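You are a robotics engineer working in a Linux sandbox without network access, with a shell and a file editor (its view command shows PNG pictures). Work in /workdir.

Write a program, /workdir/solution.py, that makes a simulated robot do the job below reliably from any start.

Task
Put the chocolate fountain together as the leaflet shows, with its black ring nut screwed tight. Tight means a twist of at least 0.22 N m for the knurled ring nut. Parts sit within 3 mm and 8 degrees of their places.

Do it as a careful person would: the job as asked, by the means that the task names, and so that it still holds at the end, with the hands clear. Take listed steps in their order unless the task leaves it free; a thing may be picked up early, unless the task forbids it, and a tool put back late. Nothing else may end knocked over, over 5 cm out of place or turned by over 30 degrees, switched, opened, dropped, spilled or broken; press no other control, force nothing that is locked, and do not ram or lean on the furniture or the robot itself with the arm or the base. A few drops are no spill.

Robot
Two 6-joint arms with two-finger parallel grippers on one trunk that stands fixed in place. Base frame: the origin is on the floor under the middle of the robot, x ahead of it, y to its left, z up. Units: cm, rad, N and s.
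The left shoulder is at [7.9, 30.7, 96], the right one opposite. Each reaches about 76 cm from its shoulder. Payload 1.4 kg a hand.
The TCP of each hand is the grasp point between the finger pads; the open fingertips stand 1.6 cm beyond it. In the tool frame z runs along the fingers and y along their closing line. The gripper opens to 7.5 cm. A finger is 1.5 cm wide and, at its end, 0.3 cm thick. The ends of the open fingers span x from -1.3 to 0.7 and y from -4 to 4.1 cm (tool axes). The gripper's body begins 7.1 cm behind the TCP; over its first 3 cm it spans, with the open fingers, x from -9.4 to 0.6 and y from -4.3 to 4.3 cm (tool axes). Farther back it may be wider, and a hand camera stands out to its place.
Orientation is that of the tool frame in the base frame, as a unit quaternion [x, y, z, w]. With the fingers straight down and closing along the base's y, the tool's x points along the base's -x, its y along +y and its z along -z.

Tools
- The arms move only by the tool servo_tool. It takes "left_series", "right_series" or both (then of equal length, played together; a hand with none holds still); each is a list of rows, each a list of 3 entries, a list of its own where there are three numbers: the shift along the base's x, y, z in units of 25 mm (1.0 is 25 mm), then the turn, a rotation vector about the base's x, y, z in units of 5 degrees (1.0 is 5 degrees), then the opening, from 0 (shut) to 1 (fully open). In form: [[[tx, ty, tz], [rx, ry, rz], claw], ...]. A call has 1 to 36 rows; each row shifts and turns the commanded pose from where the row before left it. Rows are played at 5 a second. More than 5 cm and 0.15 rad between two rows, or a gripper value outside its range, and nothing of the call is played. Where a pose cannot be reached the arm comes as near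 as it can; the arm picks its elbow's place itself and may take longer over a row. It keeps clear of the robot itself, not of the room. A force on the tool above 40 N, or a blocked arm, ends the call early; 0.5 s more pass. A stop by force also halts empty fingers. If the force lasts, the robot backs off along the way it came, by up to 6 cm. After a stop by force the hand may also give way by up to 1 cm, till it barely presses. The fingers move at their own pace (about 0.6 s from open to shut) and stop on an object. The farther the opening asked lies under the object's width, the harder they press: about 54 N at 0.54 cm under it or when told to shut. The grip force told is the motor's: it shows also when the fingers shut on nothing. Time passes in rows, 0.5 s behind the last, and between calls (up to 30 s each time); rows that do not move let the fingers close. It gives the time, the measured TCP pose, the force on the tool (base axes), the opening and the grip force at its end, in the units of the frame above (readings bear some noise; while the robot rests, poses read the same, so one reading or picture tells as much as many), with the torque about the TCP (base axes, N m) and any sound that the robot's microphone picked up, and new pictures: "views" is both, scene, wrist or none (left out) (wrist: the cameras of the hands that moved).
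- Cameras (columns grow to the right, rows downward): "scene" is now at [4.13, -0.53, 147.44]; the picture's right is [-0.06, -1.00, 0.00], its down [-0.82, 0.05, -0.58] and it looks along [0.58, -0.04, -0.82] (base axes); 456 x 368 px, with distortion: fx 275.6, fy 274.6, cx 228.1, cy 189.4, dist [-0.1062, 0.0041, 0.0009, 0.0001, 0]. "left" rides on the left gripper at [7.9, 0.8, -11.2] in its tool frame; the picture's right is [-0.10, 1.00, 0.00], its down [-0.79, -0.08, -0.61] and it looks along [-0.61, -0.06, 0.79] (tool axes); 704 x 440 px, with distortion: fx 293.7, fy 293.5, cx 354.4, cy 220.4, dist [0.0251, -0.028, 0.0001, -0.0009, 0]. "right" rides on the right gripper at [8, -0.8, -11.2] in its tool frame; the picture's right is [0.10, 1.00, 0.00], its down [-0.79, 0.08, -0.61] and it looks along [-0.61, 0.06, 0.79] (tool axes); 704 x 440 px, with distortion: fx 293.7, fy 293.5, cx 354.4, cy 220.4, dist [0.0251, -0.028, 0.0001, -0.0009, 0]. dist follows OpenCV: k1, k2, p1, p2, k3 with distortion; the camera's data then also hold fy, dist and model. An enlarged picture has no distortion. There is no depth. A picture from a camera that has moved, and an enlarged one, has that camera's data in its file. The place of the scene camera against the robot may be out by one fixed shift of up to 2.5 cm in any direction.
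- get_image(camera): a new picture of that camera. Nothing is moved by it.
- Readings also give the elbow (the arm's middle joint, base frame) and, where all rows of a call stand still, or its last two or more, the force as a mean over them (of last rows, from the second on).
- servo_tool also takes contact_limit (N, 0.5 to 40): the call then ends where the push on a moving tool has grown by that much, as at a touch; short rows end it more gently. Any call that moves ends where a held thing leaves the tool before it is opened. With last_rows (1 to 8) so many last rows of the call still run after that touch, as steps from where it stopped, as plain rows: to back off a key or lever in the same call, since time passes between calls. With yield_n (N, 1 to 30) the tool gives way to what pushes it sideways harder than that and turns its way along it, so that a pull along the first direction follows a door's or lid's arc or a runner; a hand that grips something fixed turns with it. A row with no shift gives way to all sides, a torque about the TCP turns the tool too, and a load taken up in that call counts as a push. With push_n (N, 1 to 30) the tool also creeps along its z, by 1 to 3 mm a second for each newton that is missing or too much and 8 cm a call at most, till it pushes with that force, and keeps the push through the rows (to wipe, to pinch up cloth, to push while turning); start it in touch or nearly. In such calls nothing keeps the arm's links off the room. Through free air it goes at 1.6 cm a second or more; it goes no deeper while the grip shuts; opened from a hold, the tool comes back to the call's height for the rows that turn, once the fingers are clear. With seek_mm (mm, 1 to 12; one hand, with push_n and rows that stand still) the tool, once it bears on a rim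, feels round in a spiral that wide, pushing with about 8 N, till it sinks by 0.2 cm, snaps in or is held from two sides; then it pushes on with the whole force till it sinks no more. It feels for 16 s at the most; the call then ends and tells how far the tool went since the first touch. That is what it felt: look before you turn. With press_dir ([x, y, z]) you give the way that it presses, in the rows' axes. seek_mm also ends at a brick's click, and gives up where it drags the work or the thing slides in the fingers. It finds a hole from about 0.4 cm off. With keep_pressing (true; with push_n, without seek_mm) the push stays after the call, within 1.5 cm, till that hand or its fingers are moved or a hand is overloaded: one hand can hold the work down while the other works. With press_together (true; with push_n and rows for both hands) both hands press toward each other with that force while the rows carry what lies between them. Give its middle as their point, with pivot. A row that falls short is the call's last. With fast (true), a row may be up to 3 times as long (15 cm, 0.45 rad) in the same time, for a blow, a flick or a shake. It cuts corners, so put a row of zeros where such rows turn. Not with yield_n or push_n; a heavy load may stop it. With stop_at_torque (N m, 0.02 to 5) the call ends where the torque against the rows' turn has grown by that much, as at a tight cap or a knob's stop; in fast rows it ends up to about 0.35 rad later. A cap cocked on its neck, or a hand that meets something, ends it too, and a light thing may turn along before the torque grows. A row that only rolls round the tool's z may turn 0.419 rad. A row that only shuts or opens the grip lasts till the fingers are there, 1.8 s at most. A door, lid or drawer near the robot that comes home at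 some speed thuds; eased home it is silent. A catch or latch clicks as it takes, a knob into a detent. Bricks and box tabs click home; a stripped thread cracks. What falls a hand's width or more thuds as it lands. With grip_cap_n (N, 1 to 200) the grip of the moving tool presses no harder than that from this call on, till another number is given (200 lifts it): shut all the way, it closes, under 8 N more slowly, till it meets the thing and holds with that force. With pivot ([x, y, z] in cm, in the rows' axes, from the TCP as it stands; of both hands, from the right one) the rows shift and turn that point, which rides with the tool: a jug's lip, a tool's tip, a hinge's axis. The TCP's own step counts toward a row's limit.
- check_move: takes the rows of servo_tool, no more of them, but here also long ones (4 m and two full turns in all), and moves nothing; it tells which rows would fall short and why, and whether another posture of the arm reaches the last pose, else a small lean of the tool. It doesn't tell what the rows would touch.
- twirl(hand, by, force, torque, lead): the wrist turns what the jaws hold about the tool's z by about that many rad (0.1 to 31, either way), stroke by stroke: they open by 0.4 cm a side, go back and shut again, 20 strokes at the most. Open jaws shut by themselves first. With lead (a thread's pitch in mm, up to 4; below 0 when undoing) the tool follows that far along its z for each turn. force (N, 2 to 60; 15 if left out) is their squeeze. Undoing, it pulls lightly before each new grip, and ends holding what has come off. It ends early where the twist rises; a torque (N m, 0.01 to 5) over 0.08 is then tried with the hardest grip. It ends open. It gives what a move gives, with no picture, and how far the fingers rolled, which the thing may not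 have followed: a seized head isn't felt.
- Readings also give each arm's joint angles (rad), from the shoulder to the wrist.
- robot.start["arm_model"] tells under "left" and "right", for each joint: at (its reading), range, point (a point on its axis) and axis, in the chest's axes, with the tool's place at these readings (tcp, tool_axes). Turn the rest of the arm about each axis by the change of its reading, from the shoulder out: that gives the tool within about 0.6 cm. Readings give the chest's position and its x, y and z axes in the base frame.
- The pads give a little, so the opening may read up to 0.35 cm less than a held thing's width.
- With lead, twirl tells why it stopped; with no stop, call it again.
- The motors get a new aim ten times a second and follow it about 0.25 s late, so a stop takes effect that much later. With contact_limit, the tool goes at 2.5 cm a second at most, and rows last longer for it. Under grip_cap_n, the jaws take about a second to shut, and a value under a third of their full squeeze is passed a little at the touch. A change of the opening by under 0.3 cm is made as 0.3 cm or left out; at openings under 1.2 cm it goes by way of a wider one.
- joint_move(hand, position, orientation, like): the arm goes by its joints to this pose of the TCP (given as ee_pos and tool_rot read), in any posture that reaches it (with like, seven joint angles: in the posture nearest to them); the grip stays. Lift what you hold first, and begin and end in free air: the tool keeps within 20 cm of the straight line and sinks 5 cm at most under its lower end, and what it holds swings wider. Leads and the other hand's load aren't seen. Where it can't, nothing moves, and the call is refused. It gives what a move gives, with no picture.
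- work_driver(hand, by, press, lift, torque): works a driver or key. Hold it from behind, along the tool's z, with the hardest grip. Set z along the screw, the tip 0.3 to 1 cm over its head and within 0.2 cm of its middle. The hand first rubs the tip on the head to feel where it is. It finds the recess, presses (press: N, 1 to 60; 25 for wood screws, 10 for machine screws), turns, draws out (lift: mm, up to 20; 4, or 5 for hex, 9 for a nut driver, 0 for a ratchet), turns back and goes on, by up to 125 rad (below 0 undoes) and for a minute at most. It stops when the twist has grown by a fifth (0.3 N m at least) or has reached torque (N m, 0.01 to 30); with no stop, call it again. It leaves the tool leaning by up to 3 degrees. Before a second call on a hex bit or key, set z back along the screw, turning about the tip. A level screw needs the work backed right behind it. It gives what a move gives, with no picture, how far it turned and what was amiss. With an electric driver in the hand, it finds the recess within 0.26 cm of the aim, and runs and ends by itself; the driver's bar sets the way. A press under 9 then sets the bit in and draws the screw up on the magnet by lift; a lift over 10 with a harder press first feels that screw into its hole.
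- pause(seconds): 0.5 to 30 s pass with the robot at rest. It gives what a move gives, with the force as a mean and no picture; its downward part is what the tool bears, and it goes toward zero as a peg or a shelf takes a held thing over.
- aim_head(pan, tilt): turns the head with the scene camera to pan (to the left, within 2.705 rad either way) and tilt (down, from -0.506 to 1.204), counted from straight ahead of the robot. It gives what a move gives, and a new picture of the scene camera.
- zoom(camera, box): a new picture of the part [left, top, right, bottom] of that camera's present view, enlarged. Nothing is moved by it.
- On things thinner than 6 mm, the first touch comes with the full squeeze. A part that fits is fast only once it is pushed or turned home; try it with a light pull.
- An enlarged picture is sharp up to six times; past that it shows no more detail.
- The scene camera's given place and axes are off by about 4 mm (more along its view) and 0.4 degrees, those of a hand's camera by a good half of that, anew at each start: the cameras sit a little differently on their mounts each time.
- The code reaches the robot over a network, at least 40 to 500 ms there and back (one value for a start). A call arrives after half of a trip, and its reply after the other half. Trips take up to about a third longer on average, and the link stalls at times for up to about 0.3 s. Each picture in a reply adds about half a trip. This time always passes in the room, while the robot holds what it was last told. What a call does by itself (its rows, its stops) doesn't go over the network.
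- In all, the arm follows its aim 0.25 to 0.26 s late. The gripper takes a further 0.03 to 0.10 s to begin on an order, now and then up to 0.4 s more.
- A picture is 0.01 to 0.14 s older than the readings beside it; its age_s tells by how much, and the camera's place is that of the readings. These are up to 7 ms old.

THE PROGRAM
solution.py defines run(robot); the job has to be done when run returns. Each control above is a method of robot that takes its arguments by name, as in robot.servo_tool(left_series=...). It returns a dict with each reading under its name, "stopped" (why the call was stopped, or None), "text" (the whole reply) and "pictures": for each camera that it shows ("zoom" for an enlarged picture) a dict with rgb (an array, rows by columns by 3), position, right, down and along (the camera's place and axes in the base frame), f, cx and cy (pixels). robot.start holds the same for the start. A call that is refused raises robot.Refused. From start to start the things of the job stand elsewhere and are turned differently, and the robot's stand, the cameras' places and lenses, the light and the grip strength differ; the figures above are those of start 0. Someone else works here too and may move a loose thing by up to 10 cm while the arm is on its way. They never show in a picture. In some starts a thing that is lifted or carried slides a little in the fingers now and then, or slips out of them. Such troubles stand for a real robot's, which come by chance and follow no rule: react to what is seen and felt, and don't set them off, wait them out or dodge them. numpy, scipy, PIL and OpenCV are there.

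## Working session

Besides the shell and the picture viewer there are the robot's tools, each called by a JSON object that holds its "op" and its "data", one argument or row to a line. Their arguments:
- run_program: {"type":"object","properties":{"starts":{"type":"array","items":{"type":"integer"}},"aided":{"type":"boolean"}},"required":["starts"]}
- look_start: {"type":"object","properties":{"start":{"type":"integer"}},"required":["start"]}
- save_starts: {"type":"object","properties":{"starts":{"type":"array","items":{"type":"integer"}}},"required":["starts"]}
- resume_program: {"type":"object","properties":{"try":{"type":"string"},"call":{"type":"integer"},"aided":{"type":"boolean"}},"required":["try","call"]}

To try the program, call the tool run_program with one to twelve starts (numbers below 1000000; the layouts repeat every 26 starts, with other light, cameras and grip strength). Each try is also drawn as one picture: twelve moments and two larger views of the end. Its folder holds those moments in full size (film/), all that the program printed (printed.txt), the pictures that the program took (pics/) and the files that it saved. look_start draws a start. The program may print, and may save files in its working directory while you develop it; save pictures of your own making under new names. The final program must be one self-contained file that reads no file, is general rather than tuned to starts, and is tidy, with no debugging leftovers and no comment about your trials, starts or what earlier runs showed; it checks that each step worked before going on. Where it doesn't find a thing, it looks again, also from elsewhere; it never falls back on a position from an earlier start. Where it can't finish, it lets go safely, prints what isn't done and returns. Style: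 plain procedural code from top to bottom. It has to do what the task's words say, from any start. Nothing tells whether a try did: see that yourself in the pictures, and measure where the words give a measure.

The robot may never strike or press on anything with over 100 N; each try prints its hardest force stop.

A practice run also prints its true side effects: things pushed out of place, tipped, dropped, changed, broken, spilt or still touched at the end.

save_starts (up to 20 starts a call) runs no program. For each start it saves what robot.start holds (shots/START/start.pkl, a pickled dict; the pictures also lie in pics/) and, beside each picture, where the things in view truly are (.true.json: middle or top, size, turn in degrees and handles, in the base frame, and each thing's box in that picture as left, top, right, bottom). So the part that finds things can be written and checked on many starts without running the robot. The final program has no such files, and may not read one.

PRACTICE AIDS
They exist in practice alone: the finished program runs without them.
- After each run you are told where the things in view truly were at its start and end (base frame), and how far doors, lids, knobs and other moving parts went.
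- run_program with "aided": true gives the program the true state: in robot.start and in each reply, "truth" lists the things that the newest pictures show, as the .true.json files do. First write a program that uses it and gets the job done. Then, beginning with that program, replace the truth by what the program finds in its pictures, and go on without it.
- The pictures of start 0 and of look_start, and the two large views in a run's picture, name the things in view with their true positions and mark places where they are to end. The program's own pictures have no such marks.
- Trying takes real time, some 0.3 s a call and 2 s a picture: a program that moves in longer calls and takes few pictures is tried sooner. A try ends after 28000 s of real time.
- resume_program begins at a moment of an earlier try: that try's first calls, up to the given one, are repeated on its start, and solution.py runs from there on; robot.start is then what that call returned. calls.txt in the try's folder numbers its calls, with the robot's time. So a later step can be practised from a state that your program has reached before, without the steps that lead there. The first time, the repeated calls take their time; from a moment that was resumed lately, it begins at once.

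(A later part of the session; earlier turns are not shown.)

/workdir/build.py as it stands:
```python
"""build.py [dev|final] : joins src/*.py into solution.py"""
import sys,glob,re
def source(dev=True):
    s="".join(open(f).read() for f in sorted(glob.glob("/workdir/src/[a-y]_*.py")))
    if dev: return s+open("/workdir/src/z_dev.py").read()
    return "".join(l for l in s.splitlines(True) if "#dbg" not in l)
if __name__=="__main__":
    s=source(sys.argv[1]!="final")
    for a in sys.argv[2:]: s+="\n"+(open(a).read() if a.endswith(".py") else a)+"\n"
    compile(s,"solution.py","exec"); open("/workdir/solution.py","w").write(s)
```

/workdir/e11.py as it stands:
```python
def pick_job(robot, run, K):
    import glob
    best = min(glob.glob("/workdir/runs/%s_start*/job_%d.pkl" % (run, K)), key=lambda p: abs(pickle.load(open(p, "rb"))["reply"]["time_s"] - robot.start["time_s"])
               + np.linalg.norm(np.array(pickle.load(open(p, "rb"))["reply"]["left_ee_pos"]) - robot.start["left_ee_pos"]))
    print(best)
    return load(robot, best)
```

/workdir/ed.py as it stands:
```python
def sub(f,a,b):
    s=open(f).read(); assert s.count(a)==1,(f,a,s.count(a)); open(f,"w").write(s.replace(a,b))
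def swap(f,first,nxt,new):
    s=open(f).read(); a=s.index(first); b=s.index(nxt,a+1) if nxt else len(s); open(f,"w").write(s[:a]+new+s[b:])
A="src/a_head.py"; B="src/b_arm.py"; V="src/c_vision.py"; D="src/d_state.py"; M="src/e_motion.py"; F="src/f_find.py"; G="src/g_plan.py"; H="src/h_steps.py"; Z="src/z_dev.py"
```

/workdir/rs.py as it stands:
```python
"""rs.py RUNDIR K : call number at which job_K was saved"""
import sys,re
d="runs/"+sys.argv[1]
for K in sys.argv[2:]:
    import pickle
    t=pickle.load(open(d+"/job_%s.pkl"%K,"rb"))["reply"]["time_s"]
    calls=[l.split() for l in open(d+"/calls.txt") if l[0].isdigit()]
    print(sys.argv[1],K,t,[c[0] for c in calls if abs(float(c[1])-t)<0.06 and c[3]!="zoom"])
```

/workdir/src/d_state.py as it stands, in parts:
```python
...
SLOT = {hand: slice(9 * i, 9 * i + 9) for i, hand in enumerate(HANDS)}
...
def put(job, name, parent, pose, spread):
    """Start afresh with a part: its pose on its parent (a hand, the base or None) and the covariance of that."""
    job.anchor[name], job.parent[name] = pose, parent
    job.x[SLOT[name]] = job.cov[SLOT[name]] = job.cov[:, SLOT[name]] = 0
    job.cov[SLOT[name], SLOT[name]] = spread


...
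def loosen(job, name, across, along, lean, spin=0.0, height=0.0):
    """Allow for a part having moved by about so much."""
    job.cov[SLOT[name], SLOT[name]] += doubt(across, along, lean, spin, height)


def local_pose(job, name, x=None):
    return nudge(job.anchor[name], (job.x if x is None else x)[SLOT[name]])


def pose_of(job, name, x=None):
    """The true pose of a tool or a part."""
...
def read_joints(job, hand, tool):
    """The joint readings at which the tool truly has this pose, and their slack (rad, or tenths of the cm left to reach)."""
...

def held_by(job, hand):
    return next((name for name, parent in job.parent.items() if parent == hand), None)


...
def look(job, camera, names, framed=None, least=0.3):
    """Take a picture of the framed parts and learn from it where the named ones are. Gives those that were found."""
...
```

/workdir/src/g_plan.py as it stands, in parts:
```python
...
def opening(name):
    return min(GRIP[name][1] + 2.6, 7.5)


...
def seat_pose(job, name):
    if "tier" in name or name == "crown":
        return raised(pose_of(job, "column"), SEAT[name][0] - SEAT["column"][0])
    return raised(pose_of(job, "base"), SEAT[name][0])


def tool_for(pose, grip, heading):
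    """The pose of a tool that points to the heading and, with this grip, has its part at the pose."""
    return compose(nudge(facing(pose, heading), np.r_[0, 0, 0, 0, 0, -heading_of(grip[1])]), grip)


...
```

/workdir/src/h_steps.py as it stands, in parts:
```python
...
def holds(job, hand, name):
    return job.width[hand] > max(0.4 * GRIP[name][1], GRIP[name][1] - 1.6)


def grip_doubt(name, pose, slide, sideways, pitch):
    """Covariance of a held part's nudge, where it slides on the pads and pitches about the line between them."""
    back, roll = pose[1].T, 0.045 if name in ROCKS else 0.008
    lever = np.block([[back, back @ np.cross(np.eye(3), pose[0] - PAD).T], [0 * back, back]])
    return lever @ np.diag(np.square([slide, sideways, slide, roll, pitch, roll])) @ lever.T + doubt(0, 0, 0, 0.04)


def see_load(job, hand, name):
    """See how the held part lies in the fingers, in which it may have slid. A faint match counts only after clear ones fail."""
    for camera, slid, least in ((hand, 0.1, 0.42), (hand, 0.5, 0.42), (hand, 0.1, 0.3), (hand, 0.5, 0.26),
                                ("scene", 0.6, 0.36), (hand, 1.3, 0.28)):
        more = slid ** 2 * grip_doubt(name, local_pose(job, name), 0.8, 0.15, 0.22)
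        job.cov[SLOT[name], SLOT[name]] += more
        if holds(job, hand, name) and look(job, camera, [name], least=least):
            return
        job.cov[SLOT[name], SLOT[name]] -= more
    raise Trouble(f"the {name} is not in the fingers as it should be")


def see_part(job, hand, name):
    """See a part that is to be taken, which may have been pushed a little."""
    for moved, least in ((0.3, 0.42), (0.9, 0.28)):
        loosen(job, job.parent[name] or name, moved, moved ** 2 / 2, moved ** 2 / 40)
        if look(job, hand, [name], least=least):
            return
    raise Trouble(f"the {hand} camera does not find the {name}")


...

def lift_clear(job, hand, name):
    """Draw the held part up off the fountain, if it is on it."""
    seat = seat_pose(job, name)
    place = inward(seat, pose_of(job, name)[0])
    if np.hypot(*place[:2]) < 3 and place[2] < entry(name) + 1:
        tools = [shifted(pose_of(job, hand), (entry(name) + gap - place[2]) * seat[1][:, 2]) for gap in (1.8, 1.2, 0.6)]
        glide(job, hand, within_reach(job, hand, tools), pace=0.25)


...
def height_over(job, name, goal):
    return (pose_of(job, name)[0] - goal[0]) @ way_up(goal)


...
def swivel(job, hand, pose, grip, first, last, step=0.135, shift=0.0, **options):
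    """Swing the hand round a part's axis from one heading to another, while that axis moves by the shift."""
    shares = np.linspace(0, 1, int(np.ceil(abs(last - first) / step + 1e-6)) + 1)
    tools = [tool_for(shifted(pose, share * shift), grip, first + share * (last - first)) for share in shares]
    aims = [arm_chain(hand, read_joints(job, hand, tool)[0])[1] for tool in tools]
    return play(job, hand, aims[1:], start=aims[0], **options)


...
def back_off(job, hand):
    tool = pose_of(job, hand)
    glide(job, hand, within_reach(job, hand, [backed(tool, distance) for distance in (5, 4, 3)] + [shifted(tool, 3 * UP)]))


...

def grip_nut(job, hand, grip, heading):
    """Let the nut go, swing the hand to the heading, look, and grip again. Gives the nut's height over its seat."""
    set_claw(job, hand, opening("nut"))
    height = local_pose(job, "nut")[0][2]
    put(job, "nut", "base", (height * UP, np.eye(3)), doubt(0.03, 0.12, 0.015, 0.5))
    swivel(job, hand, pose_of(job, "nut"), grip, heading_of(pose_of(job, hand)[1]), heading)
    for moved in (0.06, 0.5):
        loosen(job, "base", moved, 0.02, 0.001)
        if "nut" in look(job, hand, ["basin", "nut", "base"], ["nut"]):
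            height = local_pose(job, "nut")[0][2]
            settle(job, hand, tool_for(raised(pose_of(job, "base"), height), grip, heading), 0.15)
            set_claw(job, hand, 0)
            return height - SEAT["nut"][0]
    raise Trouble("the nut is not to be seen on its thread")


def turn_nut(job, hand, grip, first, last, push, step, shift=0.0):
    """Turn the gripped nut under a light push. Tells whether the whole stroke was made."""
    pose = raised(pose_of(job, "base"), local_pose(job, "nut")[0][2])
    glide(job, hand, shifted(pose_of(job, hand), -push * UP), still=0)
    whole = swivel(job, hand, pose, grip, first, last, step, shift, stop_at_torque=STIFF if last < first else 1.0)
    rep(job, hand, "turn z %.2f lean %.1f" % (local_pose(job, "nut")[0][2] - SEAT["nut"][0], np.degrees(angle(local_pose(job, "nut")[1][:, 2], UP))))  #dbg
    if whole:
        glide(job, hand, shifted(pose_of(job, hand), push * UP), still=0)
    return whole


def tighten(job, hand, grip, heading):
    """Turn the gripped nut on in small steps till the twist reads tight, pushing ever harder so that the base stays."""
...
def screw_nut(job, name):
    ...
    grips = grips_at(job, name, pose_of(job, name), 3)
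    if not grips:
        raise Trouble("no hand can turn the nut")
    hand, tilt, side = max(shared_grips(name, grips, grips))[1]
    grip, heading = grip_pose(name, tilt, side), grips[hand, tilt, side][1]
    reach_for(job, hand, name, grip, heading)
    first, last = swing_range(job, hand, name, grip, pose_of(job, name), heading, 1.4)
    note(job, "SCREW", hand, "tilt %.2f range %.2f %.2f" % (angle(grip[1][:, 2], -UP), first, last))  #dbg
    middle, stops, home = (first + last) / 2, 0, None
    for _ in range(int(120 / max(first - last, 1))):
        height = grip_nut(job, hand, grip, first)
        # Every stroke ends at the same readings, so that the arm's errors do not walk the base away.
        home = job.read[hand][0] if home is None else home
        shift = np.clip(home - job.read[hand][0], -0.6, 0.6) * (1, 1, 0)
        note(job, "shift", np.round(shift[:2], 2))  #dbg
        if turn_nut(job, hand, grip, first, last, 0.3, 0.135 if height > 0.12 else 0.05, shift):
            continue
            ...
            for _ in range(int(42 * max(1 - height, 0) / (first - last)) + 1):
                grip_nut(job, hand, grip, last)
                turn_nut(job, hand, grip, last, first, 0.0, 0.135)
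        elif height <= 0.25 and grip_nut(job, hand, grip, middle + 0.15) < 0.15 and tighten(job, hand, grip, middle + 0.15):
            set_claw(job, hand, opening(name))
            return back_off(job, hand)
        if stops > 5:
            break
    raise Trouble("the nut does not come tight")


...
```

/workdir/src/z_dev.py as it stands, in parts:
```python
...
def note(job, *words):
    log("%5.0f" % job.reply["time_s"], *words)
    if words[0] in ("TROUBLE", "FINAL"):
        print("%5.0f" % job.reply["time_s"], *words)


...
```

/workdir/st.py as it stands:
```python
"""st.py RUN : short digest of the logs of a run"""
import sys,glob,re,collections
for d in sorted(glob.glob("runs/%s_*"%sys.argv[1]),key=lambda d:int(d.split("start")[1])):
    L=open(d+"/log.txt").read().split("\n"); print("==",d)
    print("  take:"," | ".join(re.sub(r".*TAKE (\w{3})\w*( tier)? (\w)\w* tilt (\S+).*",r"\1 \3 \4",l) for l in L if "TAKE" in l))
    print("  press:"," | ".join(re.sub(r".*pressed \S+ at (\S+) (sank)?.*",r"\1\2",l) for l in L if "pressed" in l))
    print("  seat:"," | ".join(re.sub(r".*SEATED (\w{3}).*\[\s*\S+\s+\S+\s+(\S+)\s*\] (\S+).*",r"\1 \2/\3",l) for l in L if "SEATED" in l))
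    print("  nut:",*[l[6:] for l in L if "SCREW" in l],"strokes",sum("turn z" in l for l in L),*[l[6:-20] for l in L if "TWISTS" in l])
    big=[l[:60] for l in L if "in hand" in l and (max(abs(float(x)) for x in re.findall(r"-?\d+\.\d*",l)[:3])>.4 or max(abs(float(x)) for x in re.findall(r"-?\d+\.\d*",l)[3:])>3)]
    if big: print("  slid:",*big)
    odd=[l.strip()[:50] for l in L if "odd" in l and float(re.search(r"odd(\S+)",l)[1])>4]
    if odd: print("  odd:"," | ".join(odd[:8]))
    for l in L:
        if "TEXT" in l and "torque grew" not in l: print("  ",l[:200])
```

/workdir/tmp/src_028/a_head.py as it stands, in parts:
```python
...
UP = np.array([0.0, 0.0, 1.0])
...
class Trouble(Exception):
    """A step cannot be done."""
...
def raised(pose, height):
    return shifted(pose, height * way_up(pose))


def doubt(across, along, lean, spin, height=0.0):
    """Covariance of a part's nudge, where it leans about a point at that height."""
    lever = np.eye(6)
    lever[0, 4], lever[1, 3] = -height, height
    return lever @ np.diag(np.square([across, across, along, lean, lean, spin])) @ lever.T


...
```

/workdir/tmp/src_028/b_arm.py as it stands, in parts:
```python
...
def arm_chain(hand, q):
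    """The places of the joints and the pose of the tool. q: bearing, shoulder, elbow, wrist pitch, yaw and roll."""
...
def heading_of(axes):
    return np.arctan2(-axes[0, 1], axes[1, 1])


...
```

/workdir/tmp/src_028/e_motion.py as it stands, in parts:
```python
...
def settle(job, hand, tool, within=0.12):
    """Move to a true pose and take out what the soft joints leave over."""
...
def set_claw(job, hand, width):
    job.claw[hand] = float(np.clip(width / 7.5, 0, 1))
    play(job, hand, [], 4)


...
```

```bash
cd /workdir; python - <<'E'
exec(open("ed.py").read())
swap(H,"def grip_nut(","def turn_nut(",'''def see_nut(job, hand):
    """See the nut on its thread between the open fingers. Gives its pose."""
    put(job, "nut", "base", (local_pose(job, "nut")[0][2] * UP, np.eye(3)), doubt(0.03, 0.1, 0.015, 0.5))
    for moved in (0.1, 0.5):
        loosen(job, "base", moved, 0.02, 0.001)
        if "nut" in look(job, hand, ["basin", "nut", "base"], ["nut"]):
            return raised(pose_of(job, "base"), local_pose(job, "nut")[0][2])
    raise Trouble("the nut is not to be seen on its thread")


def grip_nut(job, hand, grip, heading, wander=0.0):
    """Let the nut go, swing the hand to the heading and grip again.

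    The arm's errors make its circle wander, which would drag the base. Gives the shift that mends the stroke back.
    """
    set_claw(job, hand, opening("nut"))
    pose, start = see_nut(job, hand), heading_of(pose_of(job, hand)[1])
    centred = reading(job, hand, tool_for(pose, grip, start))[0]
    swivel(job, hand, pose, grip, start, heading, shift=-wander)
    pose = see_nut(job, hand)
    settle(job, hand, tool_for(pose, grip, heading), 0.15)
    set_claw(job, hand, 0)
    return (centred - reading(job, hand, tool_for(pose, grip, start))[0]) * (1, 1, 0)


''')
sub(H,"    aims = [arm_chain(hand, read_joints(job, hand, tool)[0])[1] for tool in tools]\n","    aims = [reading(job, hand, tool) for tool in tools]\n")
sub(D,"def held_by(",'''def reading(job, hand, tool):
    """The pose that is read when the tool truly has this one."""
    return arm_chain(hand, read_joints(job, hand, tool)[0])[1]


def held_by(''')
swap(H,"    middle, stops, home =","    raise Trouble(\"the nut does not come tight\")",'''    swivel(job, hand, pose_of(job, name), grip, heading, last)
    middle, stops, wander = (first + last) / 2 + 0.15, 0, 0.0
    for _ in range(int(120 / max(first - last, 1))):
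        wander = grip_nut(job, hand, grip, first, wander)
        height = height_over(job, name, seat_pose(job, name))
        note(job, "shift", np.round(wander[:2], 2))  #dbg
        if turn_nut(job, hand, grip, first, last, 0.3, 0.135 if height > 0.12 else 0.05, wander):
            continue
        stops, wander = stops + 1, 0.0
        if height > 0.25 and stops % 2 == 0:
            # Stiff while it is still high: it is cocked, so undo it and begin anew.
            for _ in range(int(42 * max(1 - height, 0) / (first - last)) + 1):
                turn_nut(job, hand, grip, last, first, 0.0, 0.135, grip_nut(job, hand, grip, last))
        elif height <= 0.25:
            grip_nut(job, hand, grip, middle)
            if height_over(job, name, seat_pose(job, name)) < 0.15 and tighten(job, hand, grip, middle):
                set_claw(job, hand, opening(name))
                return back_off(job, hand)
        if stops > 5:
            break
''')
sub(H,"def turn_nut(job, hand, grip, first, last, push, step, shift=0.0):","def turn_nut(job, hand, grip, first, last, push, step, shift):")
# wider doubt of the grip after a failed press; stricter scene fallback
swap(H,"def see_load(","def see_part(",'''def loosen_grip(job, name, slid):
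    job.cov[SLOT[name], SLOT[name]] += slid ** 2 * grip_doubt(name, local_pose(job, name), 0.8, 0.15, 0.22)


def see_load(job, hand, name):
    """See how the held part lies in the fingers, in which it may have slid. Faint matches count only after clear ones fail."""
    known = job.cov[SLOT[name], SLOT[name]].copy()
    for camera, slid, least in ((hand, 0.1, 0.42), (hand, 0.5, 0.42), (hand, 0.1, 0.3), (hand, 0.5, 0.26),
                                ("scene", 0.4, 0.45), (hand, 1.3, 0.28)):
        job.cov[SLOT[name], SLOT[name]] = known
        loosen_grip(job, name, slid)
        if holds(job, hand, name) and look(job, camera, [name], least=least):
            return
    raise Trouble(f"the {name} is not in the fingers as it should be")


''')
sub(H,'''        lift_clear(job, hand, name)
        see_load(job, hand, name)
    raise Trouble(f"the {name} does not go down''','''        lift_clear(job, hand, name)
        loosen_grip(job, name, 0.4)
        see_load(job, hand, name)
    raise Trouble(f"the {name} does not go down''')
E
python rs.py 029_start33 8; python build.py dev e11.py 'def run(robot):
    job = pick_job(robot, "029", 8)
    persist(job, screw_nut, "nut")'
```

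```text
029_start33 8 230.3 ['137']
```

{"op": "resume_program", "data": {
  "try": "runs/029_start33",
  "call": 137,
  "aided": true
}}

```text
start 33: the program ran to its end; ended at 690 s after 217 calls; force stops 0; side effects: none; picture: runs/030_start33/film.png
truly, at the start (base frame, cm): fountain base middle [50.3, 20.3, 78.3], turned -14.0 degrees; fountain basin middle [59.5, 47.0, 76.7], turned -169.0 degrees; fountain auger middle [56.1, -13.1, 82.8], turned -87.0 degrees; fountain column middle [64.6, -12.7, 83.1], turned -87.0 degrees; large fountain tier middle [66.2, -0.9, 77.1], turned -150.0 degrees; medium fountain tier middle [40.1, 2.3, 77.0], turned -119.0 degrees; small fountain tier middle [41.1, -11.1, 77.1], turned 101.0 degrees; fountain crown middle [39.7, 61.5, 76.1], turned 50.0 degrees; knurled ring nut middle [41.2, 40.1, 75.8], turned -50.0 degrees; green draining board middle [54.1, 48.6, 74.5], turned -83.0 degrees; green peg board middle [54.3, -5.7, 75.3], turned -87.0 degrees
truly, at the end (base frame, cm): fountain base middle [49.9, 20.3, 78.3], turned -20.0 degrees; fountain basin middle [50.0, 20.6, 81.9], turned 149.0 degrees; fountain auger middle [56.1, -13.1, 82.8], turned -87.0 degrees; fountain column middle [64.6, -12.7, 83.1], turned -87.0 degrees; large fountain tier middle [66.2, -0.9, 77.1], turned -150.0 degrees; medium fountain tier middle [40.1, 2.3, 77.0], turned -119.0 degrees; small fountain tier middle [41.1, -11.1, 77.1], turned 101.0 degrees; fountain crown middle [39.7, 61.5, 76.1], turned 50.0 degrees; knurled ring nut middle [50.0, 20.6, 81.4], turned -88.0 degrees; green peg board middle [54.3, -5.7, 75.3], turned -87.0 degrees; green draining board middle [54.1, 48.6, 74.5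], turned -83.0 degrees; leaflet middle [89.0, 18.6, 87.3], turned -91.0 degrees
/workdir/runs/029_start33/job_8.pkl
```

```bash
cd /workdir; grep "SCREW\|turn z\|shift\|TWISTS\|move" runs/030_start33/log.txt | cut -c1-130 | paste - - | sed 's/lean.*\] \[\(.*\)\] \[/ [/' | head -20; grep -A12 "SCREW" runs/030_start33/log.txt | cut -c1-100
```

```text
  248 SCREW left tilt 0.14 range 1.20 -1.60	  266 shift [ 0.08 -0.71]
  273 turn z 0.79  [-0.09, -0.64, 0.01] 5.68	  290 shift [ 0.03 -0.56]
  297 turn z 0.74  [-0.07, 0.16, 0.04] 5.68	  315 shift [-0.02 -0.53]
  322 turn z 0.69  [-0.15, -0.58, 0.06] 5.52	  340 shift [-0.03 -0.61]
  346 turn z 0.63  [-0.02, -0.26, 0.07] 5.66	  362 shift [-0.04 -0.56]
  369 turn z 0.57  [-0.15, -0.58, 0.04] 5.71	  385 shift [-0.08 -0.48]
  392 turn z 0.51  [0.07, 0.64, 0.03] 5.57	  410 shift [-0.08 -0.62]
  417 turn z 0.46  [-0.16, -0.02, 0.03] 5.63	  432 shift [-0.06 -0.58]
  439 turn z 0.40  [-0.18, -0.61, 0.03] 5.71	  454 shift [-0.06 -0.47]
  460 turn z 0.34  [0.02, -0.61, 0.07] 5.63	  476 shift [-0.07 -0.44]
  483 turn z 0.29  [0.01, -0.62, -0.01] 5.57	  502 shift [-0.05 -0.4 ]
  508 turn z 0.23  [-0.01, -0.64, 0.0] 5.68	  527 shift [-0.03 -0.44]
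  534 turn z 0.17  [-0.04, -0.62, 0.03] 5.66	  550 shift [-0.07 -0.43]
  556    move l 59 [-0.35  0.26 -0.11] [ -16.     0.5 -113.5] [2.8, -0.3, 0.5] stopped in row 18 (left hand): the torque grew by t	  556 turn z 0.12  [0.17, 0.57, -0.01] 5.54
  605 TWISTS [0.0, 0.03, 0.0, 0.08, 0.04, 0.06, 0.03, 0.08, 0.02, 0.04, 0.03, 0.07, 0.07, 0.03, 0.02, 0.02] push 0.7 [-1.82, 0.32,	  622 shift [ 0.21 -0.36]
  637 turn z 0.09  [0.07, -0.64, 0.02] 5.54	  653 shift [-0.06 -0.34]
  658    move l 59 [-0.51  0.17 -0.05] [ -17.4    0.4 -125.7] [0.7, 1.0, 0.1] stopped in row 14 (left hand): the torque grew by th	  658 turn z 0.03  [0.03, 0.16, -0.13] 5.71
  684 TWISTS [0.0, 0.2, 0.29, 0.33, 0.32, 0.42, 0.45] push 1.1 [1.17, -1.05, 4.44]	
  248 SCREW left tilt 0.14 range 1.20 -1.60
  253 look 10 l: nut s0.65 n358 odd2.3 d0.58 0.4deg 
           base s0.53 n272 odd2.1 d0.05 0.7deg 
  260 look 11 l: nut s0.69 n360 odd2.6 d0.67 0.4deg 
           base s0.45 n281 odd2.2 d0.04 0.7deg 
  266 shift [ 0.08 -0.71]
  273 turn z 0.79 lean 0.1 h -1.587 [-0.   -0.01  0.79] [-1.86, 0.29, 1.55] [-0.09, -0.64, 0.01] 5.6
  276 look 12 l: nut s0.64 n357 odd1.9 d0.52 0.4deg 
           base s0.51 n277 odd2.1 d0.03 0.7deg 
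  283 look 13 l: nut s0.67 n357 odd2.0 d0.53 0.4deg 
           base s0.42 n277 odd1.5 d0.11 0.1deg 
  290 shift [ 0.03 -0.56]
  297 turn z 0.74 lean 0.5 h -1.582 [-0.01 -0.01  0.74] [0.08, -0.44, 2.13] [-0.07, 0.16, 0.04] 5.68
```

```bash
cd /workdir; python build.py dev
```

```text
(no output)
```

{"op": "run_program", "data": {
  "starts": [10,36,62,37,38,52,55,56],
  "aided": true
}}

```text
start 10: the program ran to its end; ended at 950 s after 631 calls; force stops 0; side effects: none; picture: runs/031_start10/film.png
truly, at the start (base frame, cm): fountain base middle [50.9, 17.5, 78.3], turned -14.0 degrees; fountain basin middle [55.0, 54.4, 76.7], turned -175.0 degrees; fountain auger middle [51.7, -18.2, 82.8], turned -90.0 degrees; fountain column middle [72.2, -20.7, 82.1], turned -91.0 degrees; large fountain tier middle [64.6, -2.4, 76.9], turned 47.0 degrees; medium fountain tier middle [38.9, -6.2, 77.1], turned -91.0 degrees; small fountain tier middle [35.5, -19.1, 77.1], turned 93.0 degrees; fountain crown middle [40.4, 43.6, 76.6], turned -144.0 degrees; knurled ring nut middle [57.2, 37.5, 75.8], turned 82.0 degrees; green peg board middle [50.2, -10.7, 75.3], turned -90.0 degrees; green draining board middle [51.2, 47.0, 74.5], turned -85.0 degrees
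truly, at the end (base frame, cm): fountain base middle [50.8, 17.5, 78.3], turned -15.0 degrees; fountain basin middle [51.0, 17.7, 81.9], turned 143.0 degrees; fountain auger middle [50.9, 17.8, 88.0], turned -16.0 degrees; fountain column middle [50.9, 17.8, 88.3], turned -52.0 degrees; large fountain tier middle [50.9, 17.8, 86.5], turned 69.0 degrees; medium fountain tier middle [50.9, 17.8, 89.7], turned -58.0 degrees; small fountain tier middle [51.0, 17.8, 92.9], turned 137.0 degrees; fountain crown middle [50.9, 17.8, 96.6], turned -180.0 degrees; knurled ring nut middle [50.9, 17.8, 81.4], turned 53.0 degrees
  949 FINAL basin -0.01 nut 0.01 auger 0.02 colum 0.02 large -0.03 mediu -0.02 small -0.02 crown 0.02
The fountain is together and its nut is tight.
sim 949 s, looks 172

start 36: the program ran to its end; ended at 1241 s after 712 calls; force stops 0; side effects: none; picture: runs/031_start36/film.png
truly, at the start (base frame, cm): fountain base middle [50.9, 17.5, 78.3], turned -14.0 degrees; fountain basin middle [55.0, 54.4, 76.7], turned -175.0 degrees; fountain auger middle [51.7, -18.2, 82.8], turned -90.0 degrees; fountain column middle [72.2, -20.7, 82.1], turned -91.0 degrees; large fountain tier middle [64.6, -2.4, 76.9], turned 47.0 degrees; medium fountain tier middle [38.9, -6.2, 77.1], turned -91.0 degrees; small fountain tier middle [35.5, -19.1, 77.1], turned 93.0 degrees; fountain crown middle [40.4, 43.6, 76.6], turned -144.0 degrees; knurled ring nut middle [57.2, 37.5, 75.8], turned 82.0 degrees; green peg board middle [50.2, -10.7, 75.3], turned -90.0 degrees; green draining board middle [51.2, 47.0, 74.5], turned -85.0 degrees
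truly, at the end (base frame, cm): fountain base middle [50.8, 17.5, 78.3], turned -16.0 degrees; fountain basin middle [50.9, 17.8, 81.9], turned 146.0 degrees; fountain auger middle [50.9, 17.8, 88.0], turned -16.0 degrees; fountain column middle [50.9, 17.8, 88.3], turned -40.0 degrees; large fountain tier middle [51.0, 17.8, 86.5], turned 62.0 degrees; medium fountain tier middle [51.0, 17.7, 89.7], turned -59.0 degrees; small fountain tier middle [51.0, 17.8, 92.9], turned 132.0 degrees; fountain crown middle [50.9, 17.7, 96.6], turned 168.0 degrees
 1239 FINAL basin 0.02 nut 0.02 auger 0.01 colum 0.04 large -0.00 mediu -0.01 small -0.03 crown -0.01
The fountain is together and its nut is tight.
sim 1239 s, looks 186

start 62: the program ran to its end; ended at 1181 s after 793 calls; force stops 0; side effects: none; picture: runs/031_start62/film.png
truly, at the start (base frame, cm): fountain base middle [50.9, 17.5, 78.3], turned -14.0 degrees; fountain basin middle [55.0, 54.4, 76.7], turned -175.0 degrees; fountain auger middle [51.7, -18.2, 82.8], turned -90.0 degrees; fountain column middle [72.2, -20.7, 82.1], turned -91.0 degrees; large fountain tier middle [64.6, -2.4, 76.9], turned 47.0 degrees; medium fountain tier middle [38.9, -6.2, 77.1], turned -91.0 degrees; small fountain tier middle [35.5, -19.1, 77.1], turned 93.0 degrees; fountain crown middle [40.4, 43.6, 76.6], turned -144.0 degrees; knurled ring nut middle [57.2, 37.5, 75.8], turned 82.0 degrees; green draining board middle [51.2, 47.0, 74.5], turned -85.0 degrees; green peg board middle [50.2, -10.7, 75.3], turned -90.0 degrees
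truly, at the end (base frame, cm): fountain base middle [50.6, 17.4, 78.3], turned -17.0 degrees; fountain basin middle [50.8, 17.7, 81.9], turned 137.0 degrees; fountain auger middle [50.7, 17.7, 88.0], turned -18.0 degrees; fountain column middle [50.7, 17.7, 88.3], turned -51.0 degrees; large fountain tier middle [50.7, 17.7, 86.5], turned 70.0 degrees; medium fountain tier middle [50.7, 17.7, 89.7], turned -57.0 degrees; small fountain tier middle [50.7, 17.7, 92.9], turned 137.0 degrees; fountain crown middle [50.6, 17.7, 96.6], turned 179.0 degrees; knurled ring nut middle [50.7, 17.7, 81.4], turned 58.0 degrees
nut: the left camera does not find the nut
  122 TROUBLE 
nut: the nut is not to be seen on its thread
  259 TROUBLE 
nut: the nut is not to be seen on its thread
  321 TROUBLE 
 1180 FINAL basin -0.01 nut 0.01 auger 0.01 colum 0.01 large -0.02 mediu -0.01 small -0.03 crown -0.00
The fountain is together and its nut is tight.
sim 1180 s, looks 236

start 37: the program ran to its end; ended at 1067 s after 715 calls; force stops 0; side effects: none; picture: runs/031_start37/film.png
truly, at the start (base frame, cm): fountain base middle [56.1, 13.6, 78.3], turned 92.0 degrees; fountain basin middle [57.9, 37.9, 76.7], turned 78.0 degrees; fountain auger middle [51.4, -19.8, 82.8], turned -90.0 degrees; fountain column middle [76.6, -18.3, 82.1], turned 100.0 degrees; large fountain tier middle [63.9, -7.4, 77.1], turned 16.0 degrees; medium fountain tier middle [37.4, -1.1, 76.9], turned 139.0 degrees; small fountain tier middle [42.4, -16.8, 77.1], turned 101.0 degrees; fountain crown middle [43.5, 55.8, 76.3], turned -141.0 degrees; knurled ring nut middle [38.1, 37.7, 75.8], turned 162.0 degrees; green peg board middle [49.9, -12.3, 75.3], turned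 -90.0 degrees
truly, at the end (base frame, cm): fountain base middle [56.1, 13.6, 78.3], turned 91.0 degrees; fountain basin middle [55.9, 13.5, 81.9], turned 51.0 degrees; fountain auger middle [55.8, 13.6, 88.0], turned -29.0 degrees; fountain column middle [55.9, 13.6, 88.3], turned 122.0 degrees; large fountain tier middle [55.9, 13.6, 86.5], turned 32.0 degrees; medium fountain tier middle [55.9, 13.6, 89.7], turned 166.0 degrees; small fountain tier middle [55.9, 13.6, 92.9], turned 135.0 degrees; fountain crown middle [55.8, 13.6, 96.6], turned 142.0 degrees; knurled ring nut middle [55.8, 13.6, 81.4], turned 122.0 degrees
 1066 FINAL basin -0.03 nut 0.00 auger 0.02 colum 0.01 large -0.03 mediu -0.02 small -0.03 crown -0.02
The fountain is together and its nut is tight.
sim 1066 s, looks 193

start 38: the program ran to its end; ended at 1127 s after 657 calls; force stops 0; side effects: none; picture: runs/031_start38/film.png
truly, at the start (base frame, cm): fountain base middle [44.7, 11.8, 78.3], turned 60.0 degrees; fountain basin middle [50.8, 37.6, 76.7], turned 80.0 degrees; fountain auger middle [45.9, -23.1, 82.8], turned -93.0 degrees; fountain column middle [66.7, -20.3, 82.1], turned -118.0 degrees; large fountain tier middle [58.7, -7.4, 76.9], turned -94.0 degrees; medium fountain tier middle [31.9, -22.8, 77.1], turned -141.0 degrees; small fountain tier middle [54.8, -29.9, 76.9], turned -38.0 degrees; fountain crown middle [30.1, 47.1, 76.6], turned 145.0 degrees; knurled ring nut middle [29.6, 29.0, 75.6], turned 23.0 degrees; green peg board middle [44.8, -15.5, 75.3], turned -93.0 degrees; green draining board middle [44.6, 37.8, 74.5], turned -85.0 degrees
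truly, at the end (base frame, cm): fountain base middle [44.7, 11.8, 78.3], turned 59.0 degrees; fountain basin middle [44.5, 12.0, 81.9], turned 41.0 degrees; fountain auger middle [44.4, 11.9, 88.0], turned -62.0 degrees; fountain column middle [44.4, 12.0, 88.3], turned -78.0 degrees; large fountain tier middle [44.5, 12.0, 86.5], turned -70.0 degrees; medium fountain tier middle [44.5, 11.9, 89.7], turned -103.0 degrees; small fountain tier middle [44.5, 12.0, 92.9], turned 54.0 degrees; fountain crown middle [44.4, 12.0, 96.6], turned 63.0 degrees; knurled ring nut middle [44.4, 12.0, 81.4], turned 30.0 degrees
 1124 FINAL basin 0.00 nut 0.01 auger 0.03 colum 0.01 large 0.02 mediu 0.01 small -0.00 crown 0.00
The fountain is together and its nut is tight.
sim 1124 s, looks 178

start 52: the program ran to its end; ended at 1023 s after 697 calls; force stops 0; side effects: none; picture: runs/031_start52/film.png
truly, at the start (base frame, cm): fountain base middle [45.9, -1.3, 78.3], turned -111.0 degrees; fountain basin middle [59.4, 28.8, 76.7], turned -88.0 degrees; fountain auger middle [57.4, -37.9, 82.8], turned -86.0 degrees; fountain column middle [77.2, -35.1, 82.1], turned -124.0 degrees; large fountain tier middle [63.4, -21.5, 77.1], turned -3.0 degrees; medium fountain tier middle [44.2, -26.1, 77.1], turned 12.0 degrees; small fountain tier middle [40.4, -41.6, 76.8], turned 161.0 degrees; fountain crown middle [44.8, 37.3, 76.6], turned 21.0 degrees; knurled ring nut middle [40.1, 20.8, 75.8], turned 113.0 degrees; green peg board middle [55.4, -30.5, 75.3], turned -86.0 degrees; green draining board middle [54.6, 28.7, 74.5], turned -88.0 degrees
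truly, at the end (base frame, cm): fountain base middle [45.8, -1.1, 78.3], turned -113.0 degrees; fountain basin middle [46.1, -1.3, 81.9], turned -131.0 degrees; fountain auger middle [46.1, -1.3, 88.0], turned 5.0 degrees; fountain column middle [46.1, -1.2, 88.3], turned -88.0 degrees; large fountain tier middle [46.2, -1.2, 86.5], turned 35.0 degrees; medium fountain tier middle [46.2, -1.2, 89.7], turned 53.0 degrees; small fountain tier middle [46.2, -1.2, 92.9], turned -98.0 degrees; fountain crown middle [46.1, -1.2, 96.6], turned -26.0 degrees; knurled ring nut middle [46.1, -1.2, 81.4], turned 84.0 degrees
basin: the left arm was stopped: stopped in row 4 (left hand): the held thing left the tool; the commanded pose is now the measured one
   76 TROUBLE 
basin: the left camera does not find the basin
  126 TROUBLE 
 1022 FINAL basin -0.02 nut -0.01 auger 0.02 colum 0.01 large 0.00 mediu -0.01 small -0.00 crown 0.00
The fountain is together and its nut is tight.
sim 1022 s, looks 211

start 55: the program ran to its end; ended at 1114 s after 659 calls; force stops 0; side effects: none; picture: runs/031_start55/film.png
truly, at the start (base frame, cm): fountain base middle [34.5, 7.3, 78.3], turned 117.0 degrees; fountain basin middle [46.7, 31.0, 76.7], turned -63.0 degrees; fountain auger middle [43.2, -34.1, 82.8], turned -96.0 degrees; fountain column middle [57.7, -7.3, 82.1], turned -168.0 degrees; large fountain tier middle [54.5, -27.6, 77.1], turned 166.0 degrees; medium fountain tier middle [28.0, -15.3, 76.8], turned 11.0 degrees; small fountain tier middle [31.4, -32.7, 77.1], turned 95.0 degrees; fountain crown middle [29.2, 46.9, 76.1], turned 29.0 degrees; knurled ring nut middle [26.9, 26.3, 75.8], turned 129.0 degrees; green peg board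 middle [42.4, -26.5, 75.3], turned -96.0 degrees; green draining board middle [41.1, 32.5, 74.5], turned -90.0 degrees
truly, at the end (base frame, cm): fountain base middle [34.6, 7.4, 78.3], turned 116.0 degrees; fountain basin middle [34.3, 7.2, 81.9], turned -97.0 degrees; fountain auger middle [34.3, 7.2, 88.0], turned -4.0 degrees; fountain column middle [34.3, 7.3, 88.3], turned -177.0 degrees; large fountain tier middle [34.4, 7.3, 86.5], turned -136.0 degrees; medium fountain tier middle [34.4, 7.2, 89.7], turned -38.0 degrees; small fountain tier middle [34.3, 7.3, 92.9], turned -139.0 degrees; fountain crown middle [34.4, 7.2, 96.6], turned -80.0 degrees; knurled ring nut middle [34.3, 7.2, 81.4], turned 150.0 degrees
 1111 FINAL basin -0.00 nut 0.03 auger 0.01 colum 0.02 large -0.05 mediu -0.06 small -0.07 crown -0.02
The fountain is together and its nut is tight.
sim 1111 s, looks 193

start 56: the program ran to its end; ended at 1178 s after 620 calls; force stops 0; side effects: none; picture: runs/031_start56/film.png
truly, at the start (base frame, cm): fountain base middle [41.1, -2.2, 78.3], turned -104.0 degrees; fountain basin middle [44.8, 19.2, 76.7], turned -95.0 degrees; fountain auger middle [41.7, -34.8, 82.8], turned -92.0 degrees; fountain column middle [60.9, -34.2, 82.1], turned -152.0 degrees; large fountain tier middle [52.9, -21.1, 77.1], turned -110.0 degrees; medium fountain tier middle [27.1, -21.7, 77.1], turned 145.0 degrees; small fountain tier middle [30.4, -40.4, 76.9], turned 125.0 degrees; fountain crown middle [29.9, 39.3, 76.6], turned -125.0 degrees; knurled ring nut middle [25.9, 17.6, 75.4], turned 43.0 degrees; green peg board middle [40.5, -27.3, 75.3], turned -92.0 degrees; green draining board middle [42.5, 27.5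, 74.5], turned -95.0 degrees
truly, at the end (base frame, cm): fountain base middle [41.1, -2.2, 78.3], turned -105.0 degrees; fountain basin middle [41.5, -2.4, 81.9], turned -127.0 degrees; fountain auger middle [41.4, -2.3, 88.0], turned -45.0 degrees; fountain column middle [41.4, -2.3, 88.3], turned -108.0 degrees; large fountain tier middle [41.5, -2.3, 86.5], turned -82.0 degrees; medium fountain tier middle [41.5, -2.4, 89.7], turned -180.0 degrees; small fountain tier middle [41.5, -2.3, 92.9], turned -118.0 degrees; fountain crown middle [41.4, -2.3, 96.6], turned 113.0 degrees; knurled ring nut middle [41.4, -2.3, 81.4], turned -45.0 degrees
 1175 FINAL basin -0.02 nut 0.02 auger 0.02 colum -0.01 large 0.03 mediu 0.00 small 0.00 crown 0.01
The fountain is together and its nut is tight.
sim 1175 s, looks 178
```

```bash
cd /workdir; python st.py 031 | cut -c1-200 | grep -v "seat:"; echo; grep -B14 "TROUBLE" runs/031_start62/log.txt | cut -c1-110 | sed -n 16,50p
```

```text
== runs/031_start10
  take: bas l 0.41 | nut l 0.27 | aug l 1.08 | col r 1.35 | lar r 1.08 | med l 0.81 | sma l 0.81 | cro l 0.68
  press: -0.11 | 1.76sank | 0.54 | 1.25sank | -0.48 | -0.07 | -0.12 | -0.13 | -0.01 | 0.11
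  nut: SCREW left tilt 0.14 range 1.15 -1.65 strokes 14 TWISTS [0.0, 0.15, 0.28, 0.34, 0.35, 0.41, 0.4, 0.49] push 1.
     174    TEXT the left tool went since the first touch: [-0.01, 0.0, -0.04]
== runs/031_start36
  take: bas l 0.41 | nut l 0.27 | aug l 1.08 | col r 1.35 | lar r 1.08 | med l 0.81 | sma l 0.81 | cro l 0.68
  press: -0.08 | 0.76 | 1.08sank | 0.17 | 2.18 | 8.12sank | -0.06 | -0.05 | 0.04 | -0.04
  nut: SCREW left tilt 0.14 range 1.34 -1.46 strokes 15 TWISTS [0.0, 0.03, 0.01, 0.0, 0.09, 0.07, 0.04, 0.09, 0.08, 0.05, 0.09, 0.09, 0.1, 0.04, 0.01, 0.07] push 0.7  TWISTS [0.0, 0.05, 0.04, 0.04, 0.
  slid:   100 in hand [-0.59  0.2   0.14] [ 0.9 -0.1  0. ]   168 in hand [-0.08  0.24  0.41] [0.2 0.2 0. ]
== runs/031_start37
  take: bas l 0.41 | nut l 0.41 | aug l 1.08 | col r 1.35 | lar l 0.95 | med l 0.68 | sma l 0.81 | cro l 0.68
  press: -0.05 | 1.77sank | 0.74 | 1.15sank | -0.35 | 14.97sank | 12.07sank | 10.25sank | 9.01sank | 7.74sank | 7.16sank | 6.14sank | 4.88sank | -0.20 | -0.10 | -0.14 | -0.02 | -0.06
  nut: SCREW left tilt 0.41 range 1.06 -1.74 strokes 15 TWISTS [0.0, 0.12, 0.31, 0.35, 0.41, 0.38, 0.4, 0.46] push 1.1 
  slid:    78 in hand [-0.58 -0.02  0.04] [ 0.8 -0.3 -0. ]
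     156    TEXT the left tool went since the first touch: [-0.08, 0.01, -0.99]
     156    TEXT stopped in row 3 (left hand): it sank and bears again, or is held from two sides; the commanded pose is now the measured one
== runs/031_start38
  take: bas l 0.41 | nut l 0.14 | aug r 0.81 | col r 1.08 | lar r 1.08 | med l 0.81 | sma r 0.95 | cro l 0.54
  press: -0.12 | 0.80 | 0.04 | 10.81sank | -0.05 | -0.08 | 0.02 | 0.05 | -0.00
  nut: SCREW left tilt 0.14 range 0.96 -1.84 strokes 14 TWISTS [0.0, 0.14, 0.23, 0.27, 0.35, 0.4, 0.39, 0.52, 0.49] push 1.2 
  slid:   126 in hand [-0.62  0.4  -0.04] [ 1.5 -0.1 -0. ]
== runs/031_start52
  take: bas l 0.41 | bas l 0.41 | bas l 0.41 | nut l 0.41 | aug r 0.81 | col r 1.22 | lar r 0.95 | med r 0.81 | sma r 0.81 | cro l 0.68
  press: -0.06 | 0.76 | 1.45sank | -0.20 | -0.12 | -0.09 | -0.08 | -0.00 | 0.05
  nut: SCREW right tilt 0.27 range 2.01 -0.79 strokes 14 TWISTS [0.0, 0.11, 0.23, 0.3, 0.31, 0.39, 0.4, 0.46, 0.44] push 1.2
  slid:    74 in hand [-0.49  0.32  0.08] [ 0.5 -0.6 -0. ]
  odd: nut s0.67 n358 odd4.3 d0.34 0.5deg | nut s0.65 n360 odd4.8 d0.41 0.5deg
      76    TEXT stopped in row 4 (left hand): the held thing left the tool; the commanded pose is now the measured one
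== runs/031_start55
  take: bas l 0.41 | nut l 0.14 | aug r 0.81 | col l 0.95 | lar r 0.95 | med r 0.68 | sma r 0.68 | cro l 0.68
  press: -0.10 | 0.81 | 1.53 | 0.77sank | -0.02 | 1.97 | -0.06 | -0.11 | -0.05 | 0.01
  nut: SCREW left tilt 0.00 range 0.92 -1.88 strokes 14 TWISTS [0.0, 0.04, 0.16, 0.31, 0.38, 0.35, 0.4, 0.45, 0.5] push 1.1 
  slid:   606 in hand [ 0.25 -0.    0.43] [0.  1.5 0. ]
  odd: 998 look 173 r: small s0.41 n428 odd4.9 d0.40 1.1d
== runs/031_start56
  take: bas l 0.41 | nut l 0.41 | aug r 0.81 | col r 0.95 | lar r 0.95 | med l 0.81 | sma r 0.81 | cro l 0.54
  press: -0.10 | 0.84 | -0.01 | -0.10 | -0.08 | 0.01 | 0.06 | -0.04
  nut: SCREW right tilt 0.14 range 1.67 -1.13 strokes 14 TWISTS [0.0, 0.08, 0.24, 0.28, 0.31, 0.41, 0.45] push 1.
== runs/031_start62
  take: bas l 0.41 | nut l 0.27 | nut l 0.41 | aug l 1.08 | col r 1.35 | lar r 1.08 | med l 0.81 | sma l 0.81 | cro l 0.68
  press: -0.13 | 1.77sank | 0.68 | 1.29sank | -0.34 | 15.66sank | 12.66sank | 10.70sank | 9.33sank | 9.00sank | 8.80sank | 8.20sank | 7.32sank | 15.39sank | 12.49sank | 9.42sank | 2.29 | 8.20sank | 5.
  nut: SCREW left tilt 0.14 range 1.13 -1.67 SCREW left tilt 0.14 range 1.13 -1.67 SCREW left tilt 0.14 range 1.73 -1.07 strokes 14 TWISTS [0.0, 0.1, 0.23, 0.28, 0.29, 0.33, 0.38, 0.43, 0.38, 0.46] pu
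     202    TEXT the left tool went since the first touch: [-0.12, 0.0, -0.96]
     202    TEXT stopped in row 3 (left hand): it sank and bears again, or is held from two sides; the commanded pose is now the measured one

--
  233 SCREW left tilt 0.14 range 1.13 -1.67
  238 look 66 l: basin s0.19 n25 odd0.0 d0.13 0.1deg REJECTED
           nut s0.50 n360 odd1.4 d0.28 0.2deg 
           base s0.52 n278 odd1.9 d0.05 0.6deg 
  245 look 67 l: nut s0.60 n346 odd1.6 d0.44 0.2deg 
           base s0.46 n286 odd1.0 d0.04 0.4deg 
  250 shift [0.13 0.4 ]
  256 turn z 0.78 lean 0.2 h -1.664 [-0.01 -0.01  0.78] [3.35, -1.31, 1.89] [0.1, 0.61, 0.04] 5.67
  259 look 68 l: basin s0.38 n27 odd3.3 d0.90 0.5deg 
           nut s0.09 n355 odd0.0 d0.58 1.6deg REJECTED
           base s0.06 n265 odd0.0 d0.07 0.2deg REJECTED
  259 look 69 l: basin s0.36 n35 odd0.9 d0.15 0.2deg 
           nut s0.08 n353 odd0.0 d0.06 0.2deg REJECTED
           base s0.06 n268 odd0.0 d0.02 0.2deg REJECTED
  259 TROUBLE 
--
  296 SCREW left tilt 0.14 range 1.13 -1.67
  301 look 81 l: basin s0.17 n24 odd0.0 d0.86 0.7deg REJECTED
           nut s0.45 n358 odd1.4 d0.34 0.3deg 
           base s0.50 n283 odd1.9 d0.07 0.7deg 
  308 look 82 l: nut s0.57 n350 odd1.7 d0.45 0.4deg 
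           base s0.47 n288 odd0.9 d0.06 0.3deg 
  313 shift [0.16 0.4 ]
  319 turn z 0.73 lean 0.1 h -1.665 [-0.   -0.01  0.73] [4.37, -2.04, 1.66] [0.22, 0.6, 0.05] 5.62
  321 look 83 l: basin s0.42 n23 odd3.2 d0.87 0.6deg 
           nut s0.09 n357 odd0.0 d0.63 1.7deg REJECTED
           base s0.07 n274 odd0.0 d0.16 0.2deg REJECTED
  321 look 84 l: basin s0.42 n31 odd0.8 d0.16 0.2deg 
           nut s0.08 n353 odd0.0 d0.19 0.6deg REJECTED
           base s0.06 n272 odd0.0 d0.04 0.2deg REJECTED
  321 TROUBLE 
```

```bash
cd /workdir; awk '/TAKE basin/{p=1} p' runs/031_start52/log.txt | cut -c1-170 | sed -n 1,62p
```

```text
   61 TAKE basin left tilt 0.41 heading -0.24 [59.1 28.1 76.7]
   61 travel left height 90 short -2.0 ends 6.0 6.0
   67 look 15 l: basin s0.74 n447 odd1.3 d0.60 0.5deg 
   69 look 16 l: basin s0.66 n428 odd0.5 d0.10 0.1deg 
   73 grip 0.22 53.7
   74 look 17 l: basin s0.53 n338 odd2.3 d0.76 0.4deg 
   74 in hand [-0.49  0.32  0.08] [ 0.5 -0.6 -0. ]
   74 carry merit 2.00 heading -0.88
   74 travel left height 90 short 0.3 ends 0.0 4.0
   76    move l 19 [18.02 26.14 -1.84] [-14.1   3.7 -33.9] [-0.8, 0.3, -1.4] stopped in row 4 (left hand): the held thing left the tool; the commanded pose is now the mea
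   76    TEXT stopped in row 4 (left hand): the held thing left the tool; the commanded pose is now the measured one
   76 TROUBLE 
   78 travel left height 91 short -2.0 ends 6.0 6.0
   84 look 18 s: base s0.64 n558 odd0.2 d0.03 0.0deg 
   84 look 19 s: basin s0.07 n493 odd0.0 d0.06 1.6deg REJECTED
   84 look 20 s: nut s0.45 n170 odd0.6 d0.43 0.5deg 
   84 look 21 s: auger s0.54 n256 odd0.4 d0.27 0.1deg 
   84 look 22 s: colum s0.59 n146 odd0.9 d0.57 0.1deg 
   84 look 23 s: large s0.67 n303 odd0.3 d0.21 0.0deg 
   84 look 24 s: mediu s0.65 n290 odd0.0 d0.03 0.1deg 
   84 look 25 s: small s0.55 n217 odd0.0 d0.01 0.0deg 
   84 look 26 s: crown s0.77 n167 odd0.4 d0.32 0.0deg 
   84 hits basin 0.81 (59,27 t0) basin 0.81 (59,27 t0) basin 0.51 (60,27 t180) basin 0.33 (59,27 t176) basin 0.30 (57,26 t174)
   84 look 27 s: basin s0.85 n502 odd0.2 d0.09 0.1deg 
   84 hits
   84 travel left height 100 short -2.0 ends 6.0 6.0
  111 look 28 l: base s0.37 n206 odd0.0 d0.15 0.5deg REJECTED
           basin s0.52 n157 odd0.3 d0.35 0.4deg 
           large s0.24 n67 odd0.0 d0.21 0.1deg REJECTED
           mediu s0.29 n86 odd0.0 d0.39 0.2deg REJECTED
           small s0.24 n57 odd0.0 d0.46 0.1deg REJECTED
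           colum s0.19 n28 odd0.0 d0.29 0.1deg REJECTED
  111 travel left height 100 short -2.0 ends 6.0 6.0
  117 look 29 s: base s0.64 n558 odd0.1 d0.03 0.0deg 
  117 loose basin [13.   28.55 -5.15] 0.0 deg
  117 TAKE basin left tilt 0.41 heading -0.27 [58.8 26.5 76.7]
  117 travel left height 90 short -2.0 ends 6.0 6.0
  124 look 30 l: basin s0.74 n442 odd1.1 d0.25 0.5deg 
  126 look 31 l: basin s0.03 n410 odd0.0 d0.94 0.3deg REJECTED
  126 look 32 l: basin s0.03 n357 odd0.0 d3.20 1.5deg REJECTED
  126 TROUBLE 
  131 travel left height 88 short -2.0 ends 6.0 6.0
  137 look 33 s: base s0.64 n558 odd0.1 d0.02 0.0deg 
  137 look 34 s: basin s0.07 n492 odd0.0 d0.09 1.7deg REJECTED
  137 look 35 s: nut s0.46 n170 odd0.3 d0.21 0.0deg 
  137 look 36 s: auger s0.54 n256 odd0.2 d0.15 0.0deg 
  137 look 37 s: colum s0.59 n146 odd0.4 d0.28 0.1deg 
  137 look 38 s: large s0.67 n303 odd0.1 d0.06 0.0deg 
  137 look 39 s: mediu s0.65 n290 odd0.0 d0.01 0.0deg 
  137 look 40 s: small s0.55 n217 odd0.0 d0.00 0.0deg 
  137 look 41 s: crown s0.78 n167 odd0.3 d0.19 0.0deg 
  137 hits basin 0.79 (57,32 t0) basin 0.79 (57,32 t0) basin 0.52 (58,33 t180) basin 0.37 (57,32 t177)
  137 look 42 s: basin s0.83 n501 odd0.2 d0.09 0.1deg 
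  137 hits
  137 travel left height 100 short -2.0 ends 6.0 6.0
  166 look 43 l: base s0.35 n211 odd0.0 d0.13 0.7deg REJECTED
           basin s0.56 n99 odd0.7 d0.62 0.8deg 
           large s0.22 n68 odd0.0 d0.84 0.1deg REJECTED
           mediu s0.29 n86 odd0.0 d1.01 0.2deg REJECTED
           small s0.19 n57 odd0.0 d1.18 0.3deg REJECTED
           colum s0.19 n30 odd0.0 d1.48 0.2deg REJECTED
  166 travel left height 100 short -2.0 ends 6.0 6.0
```

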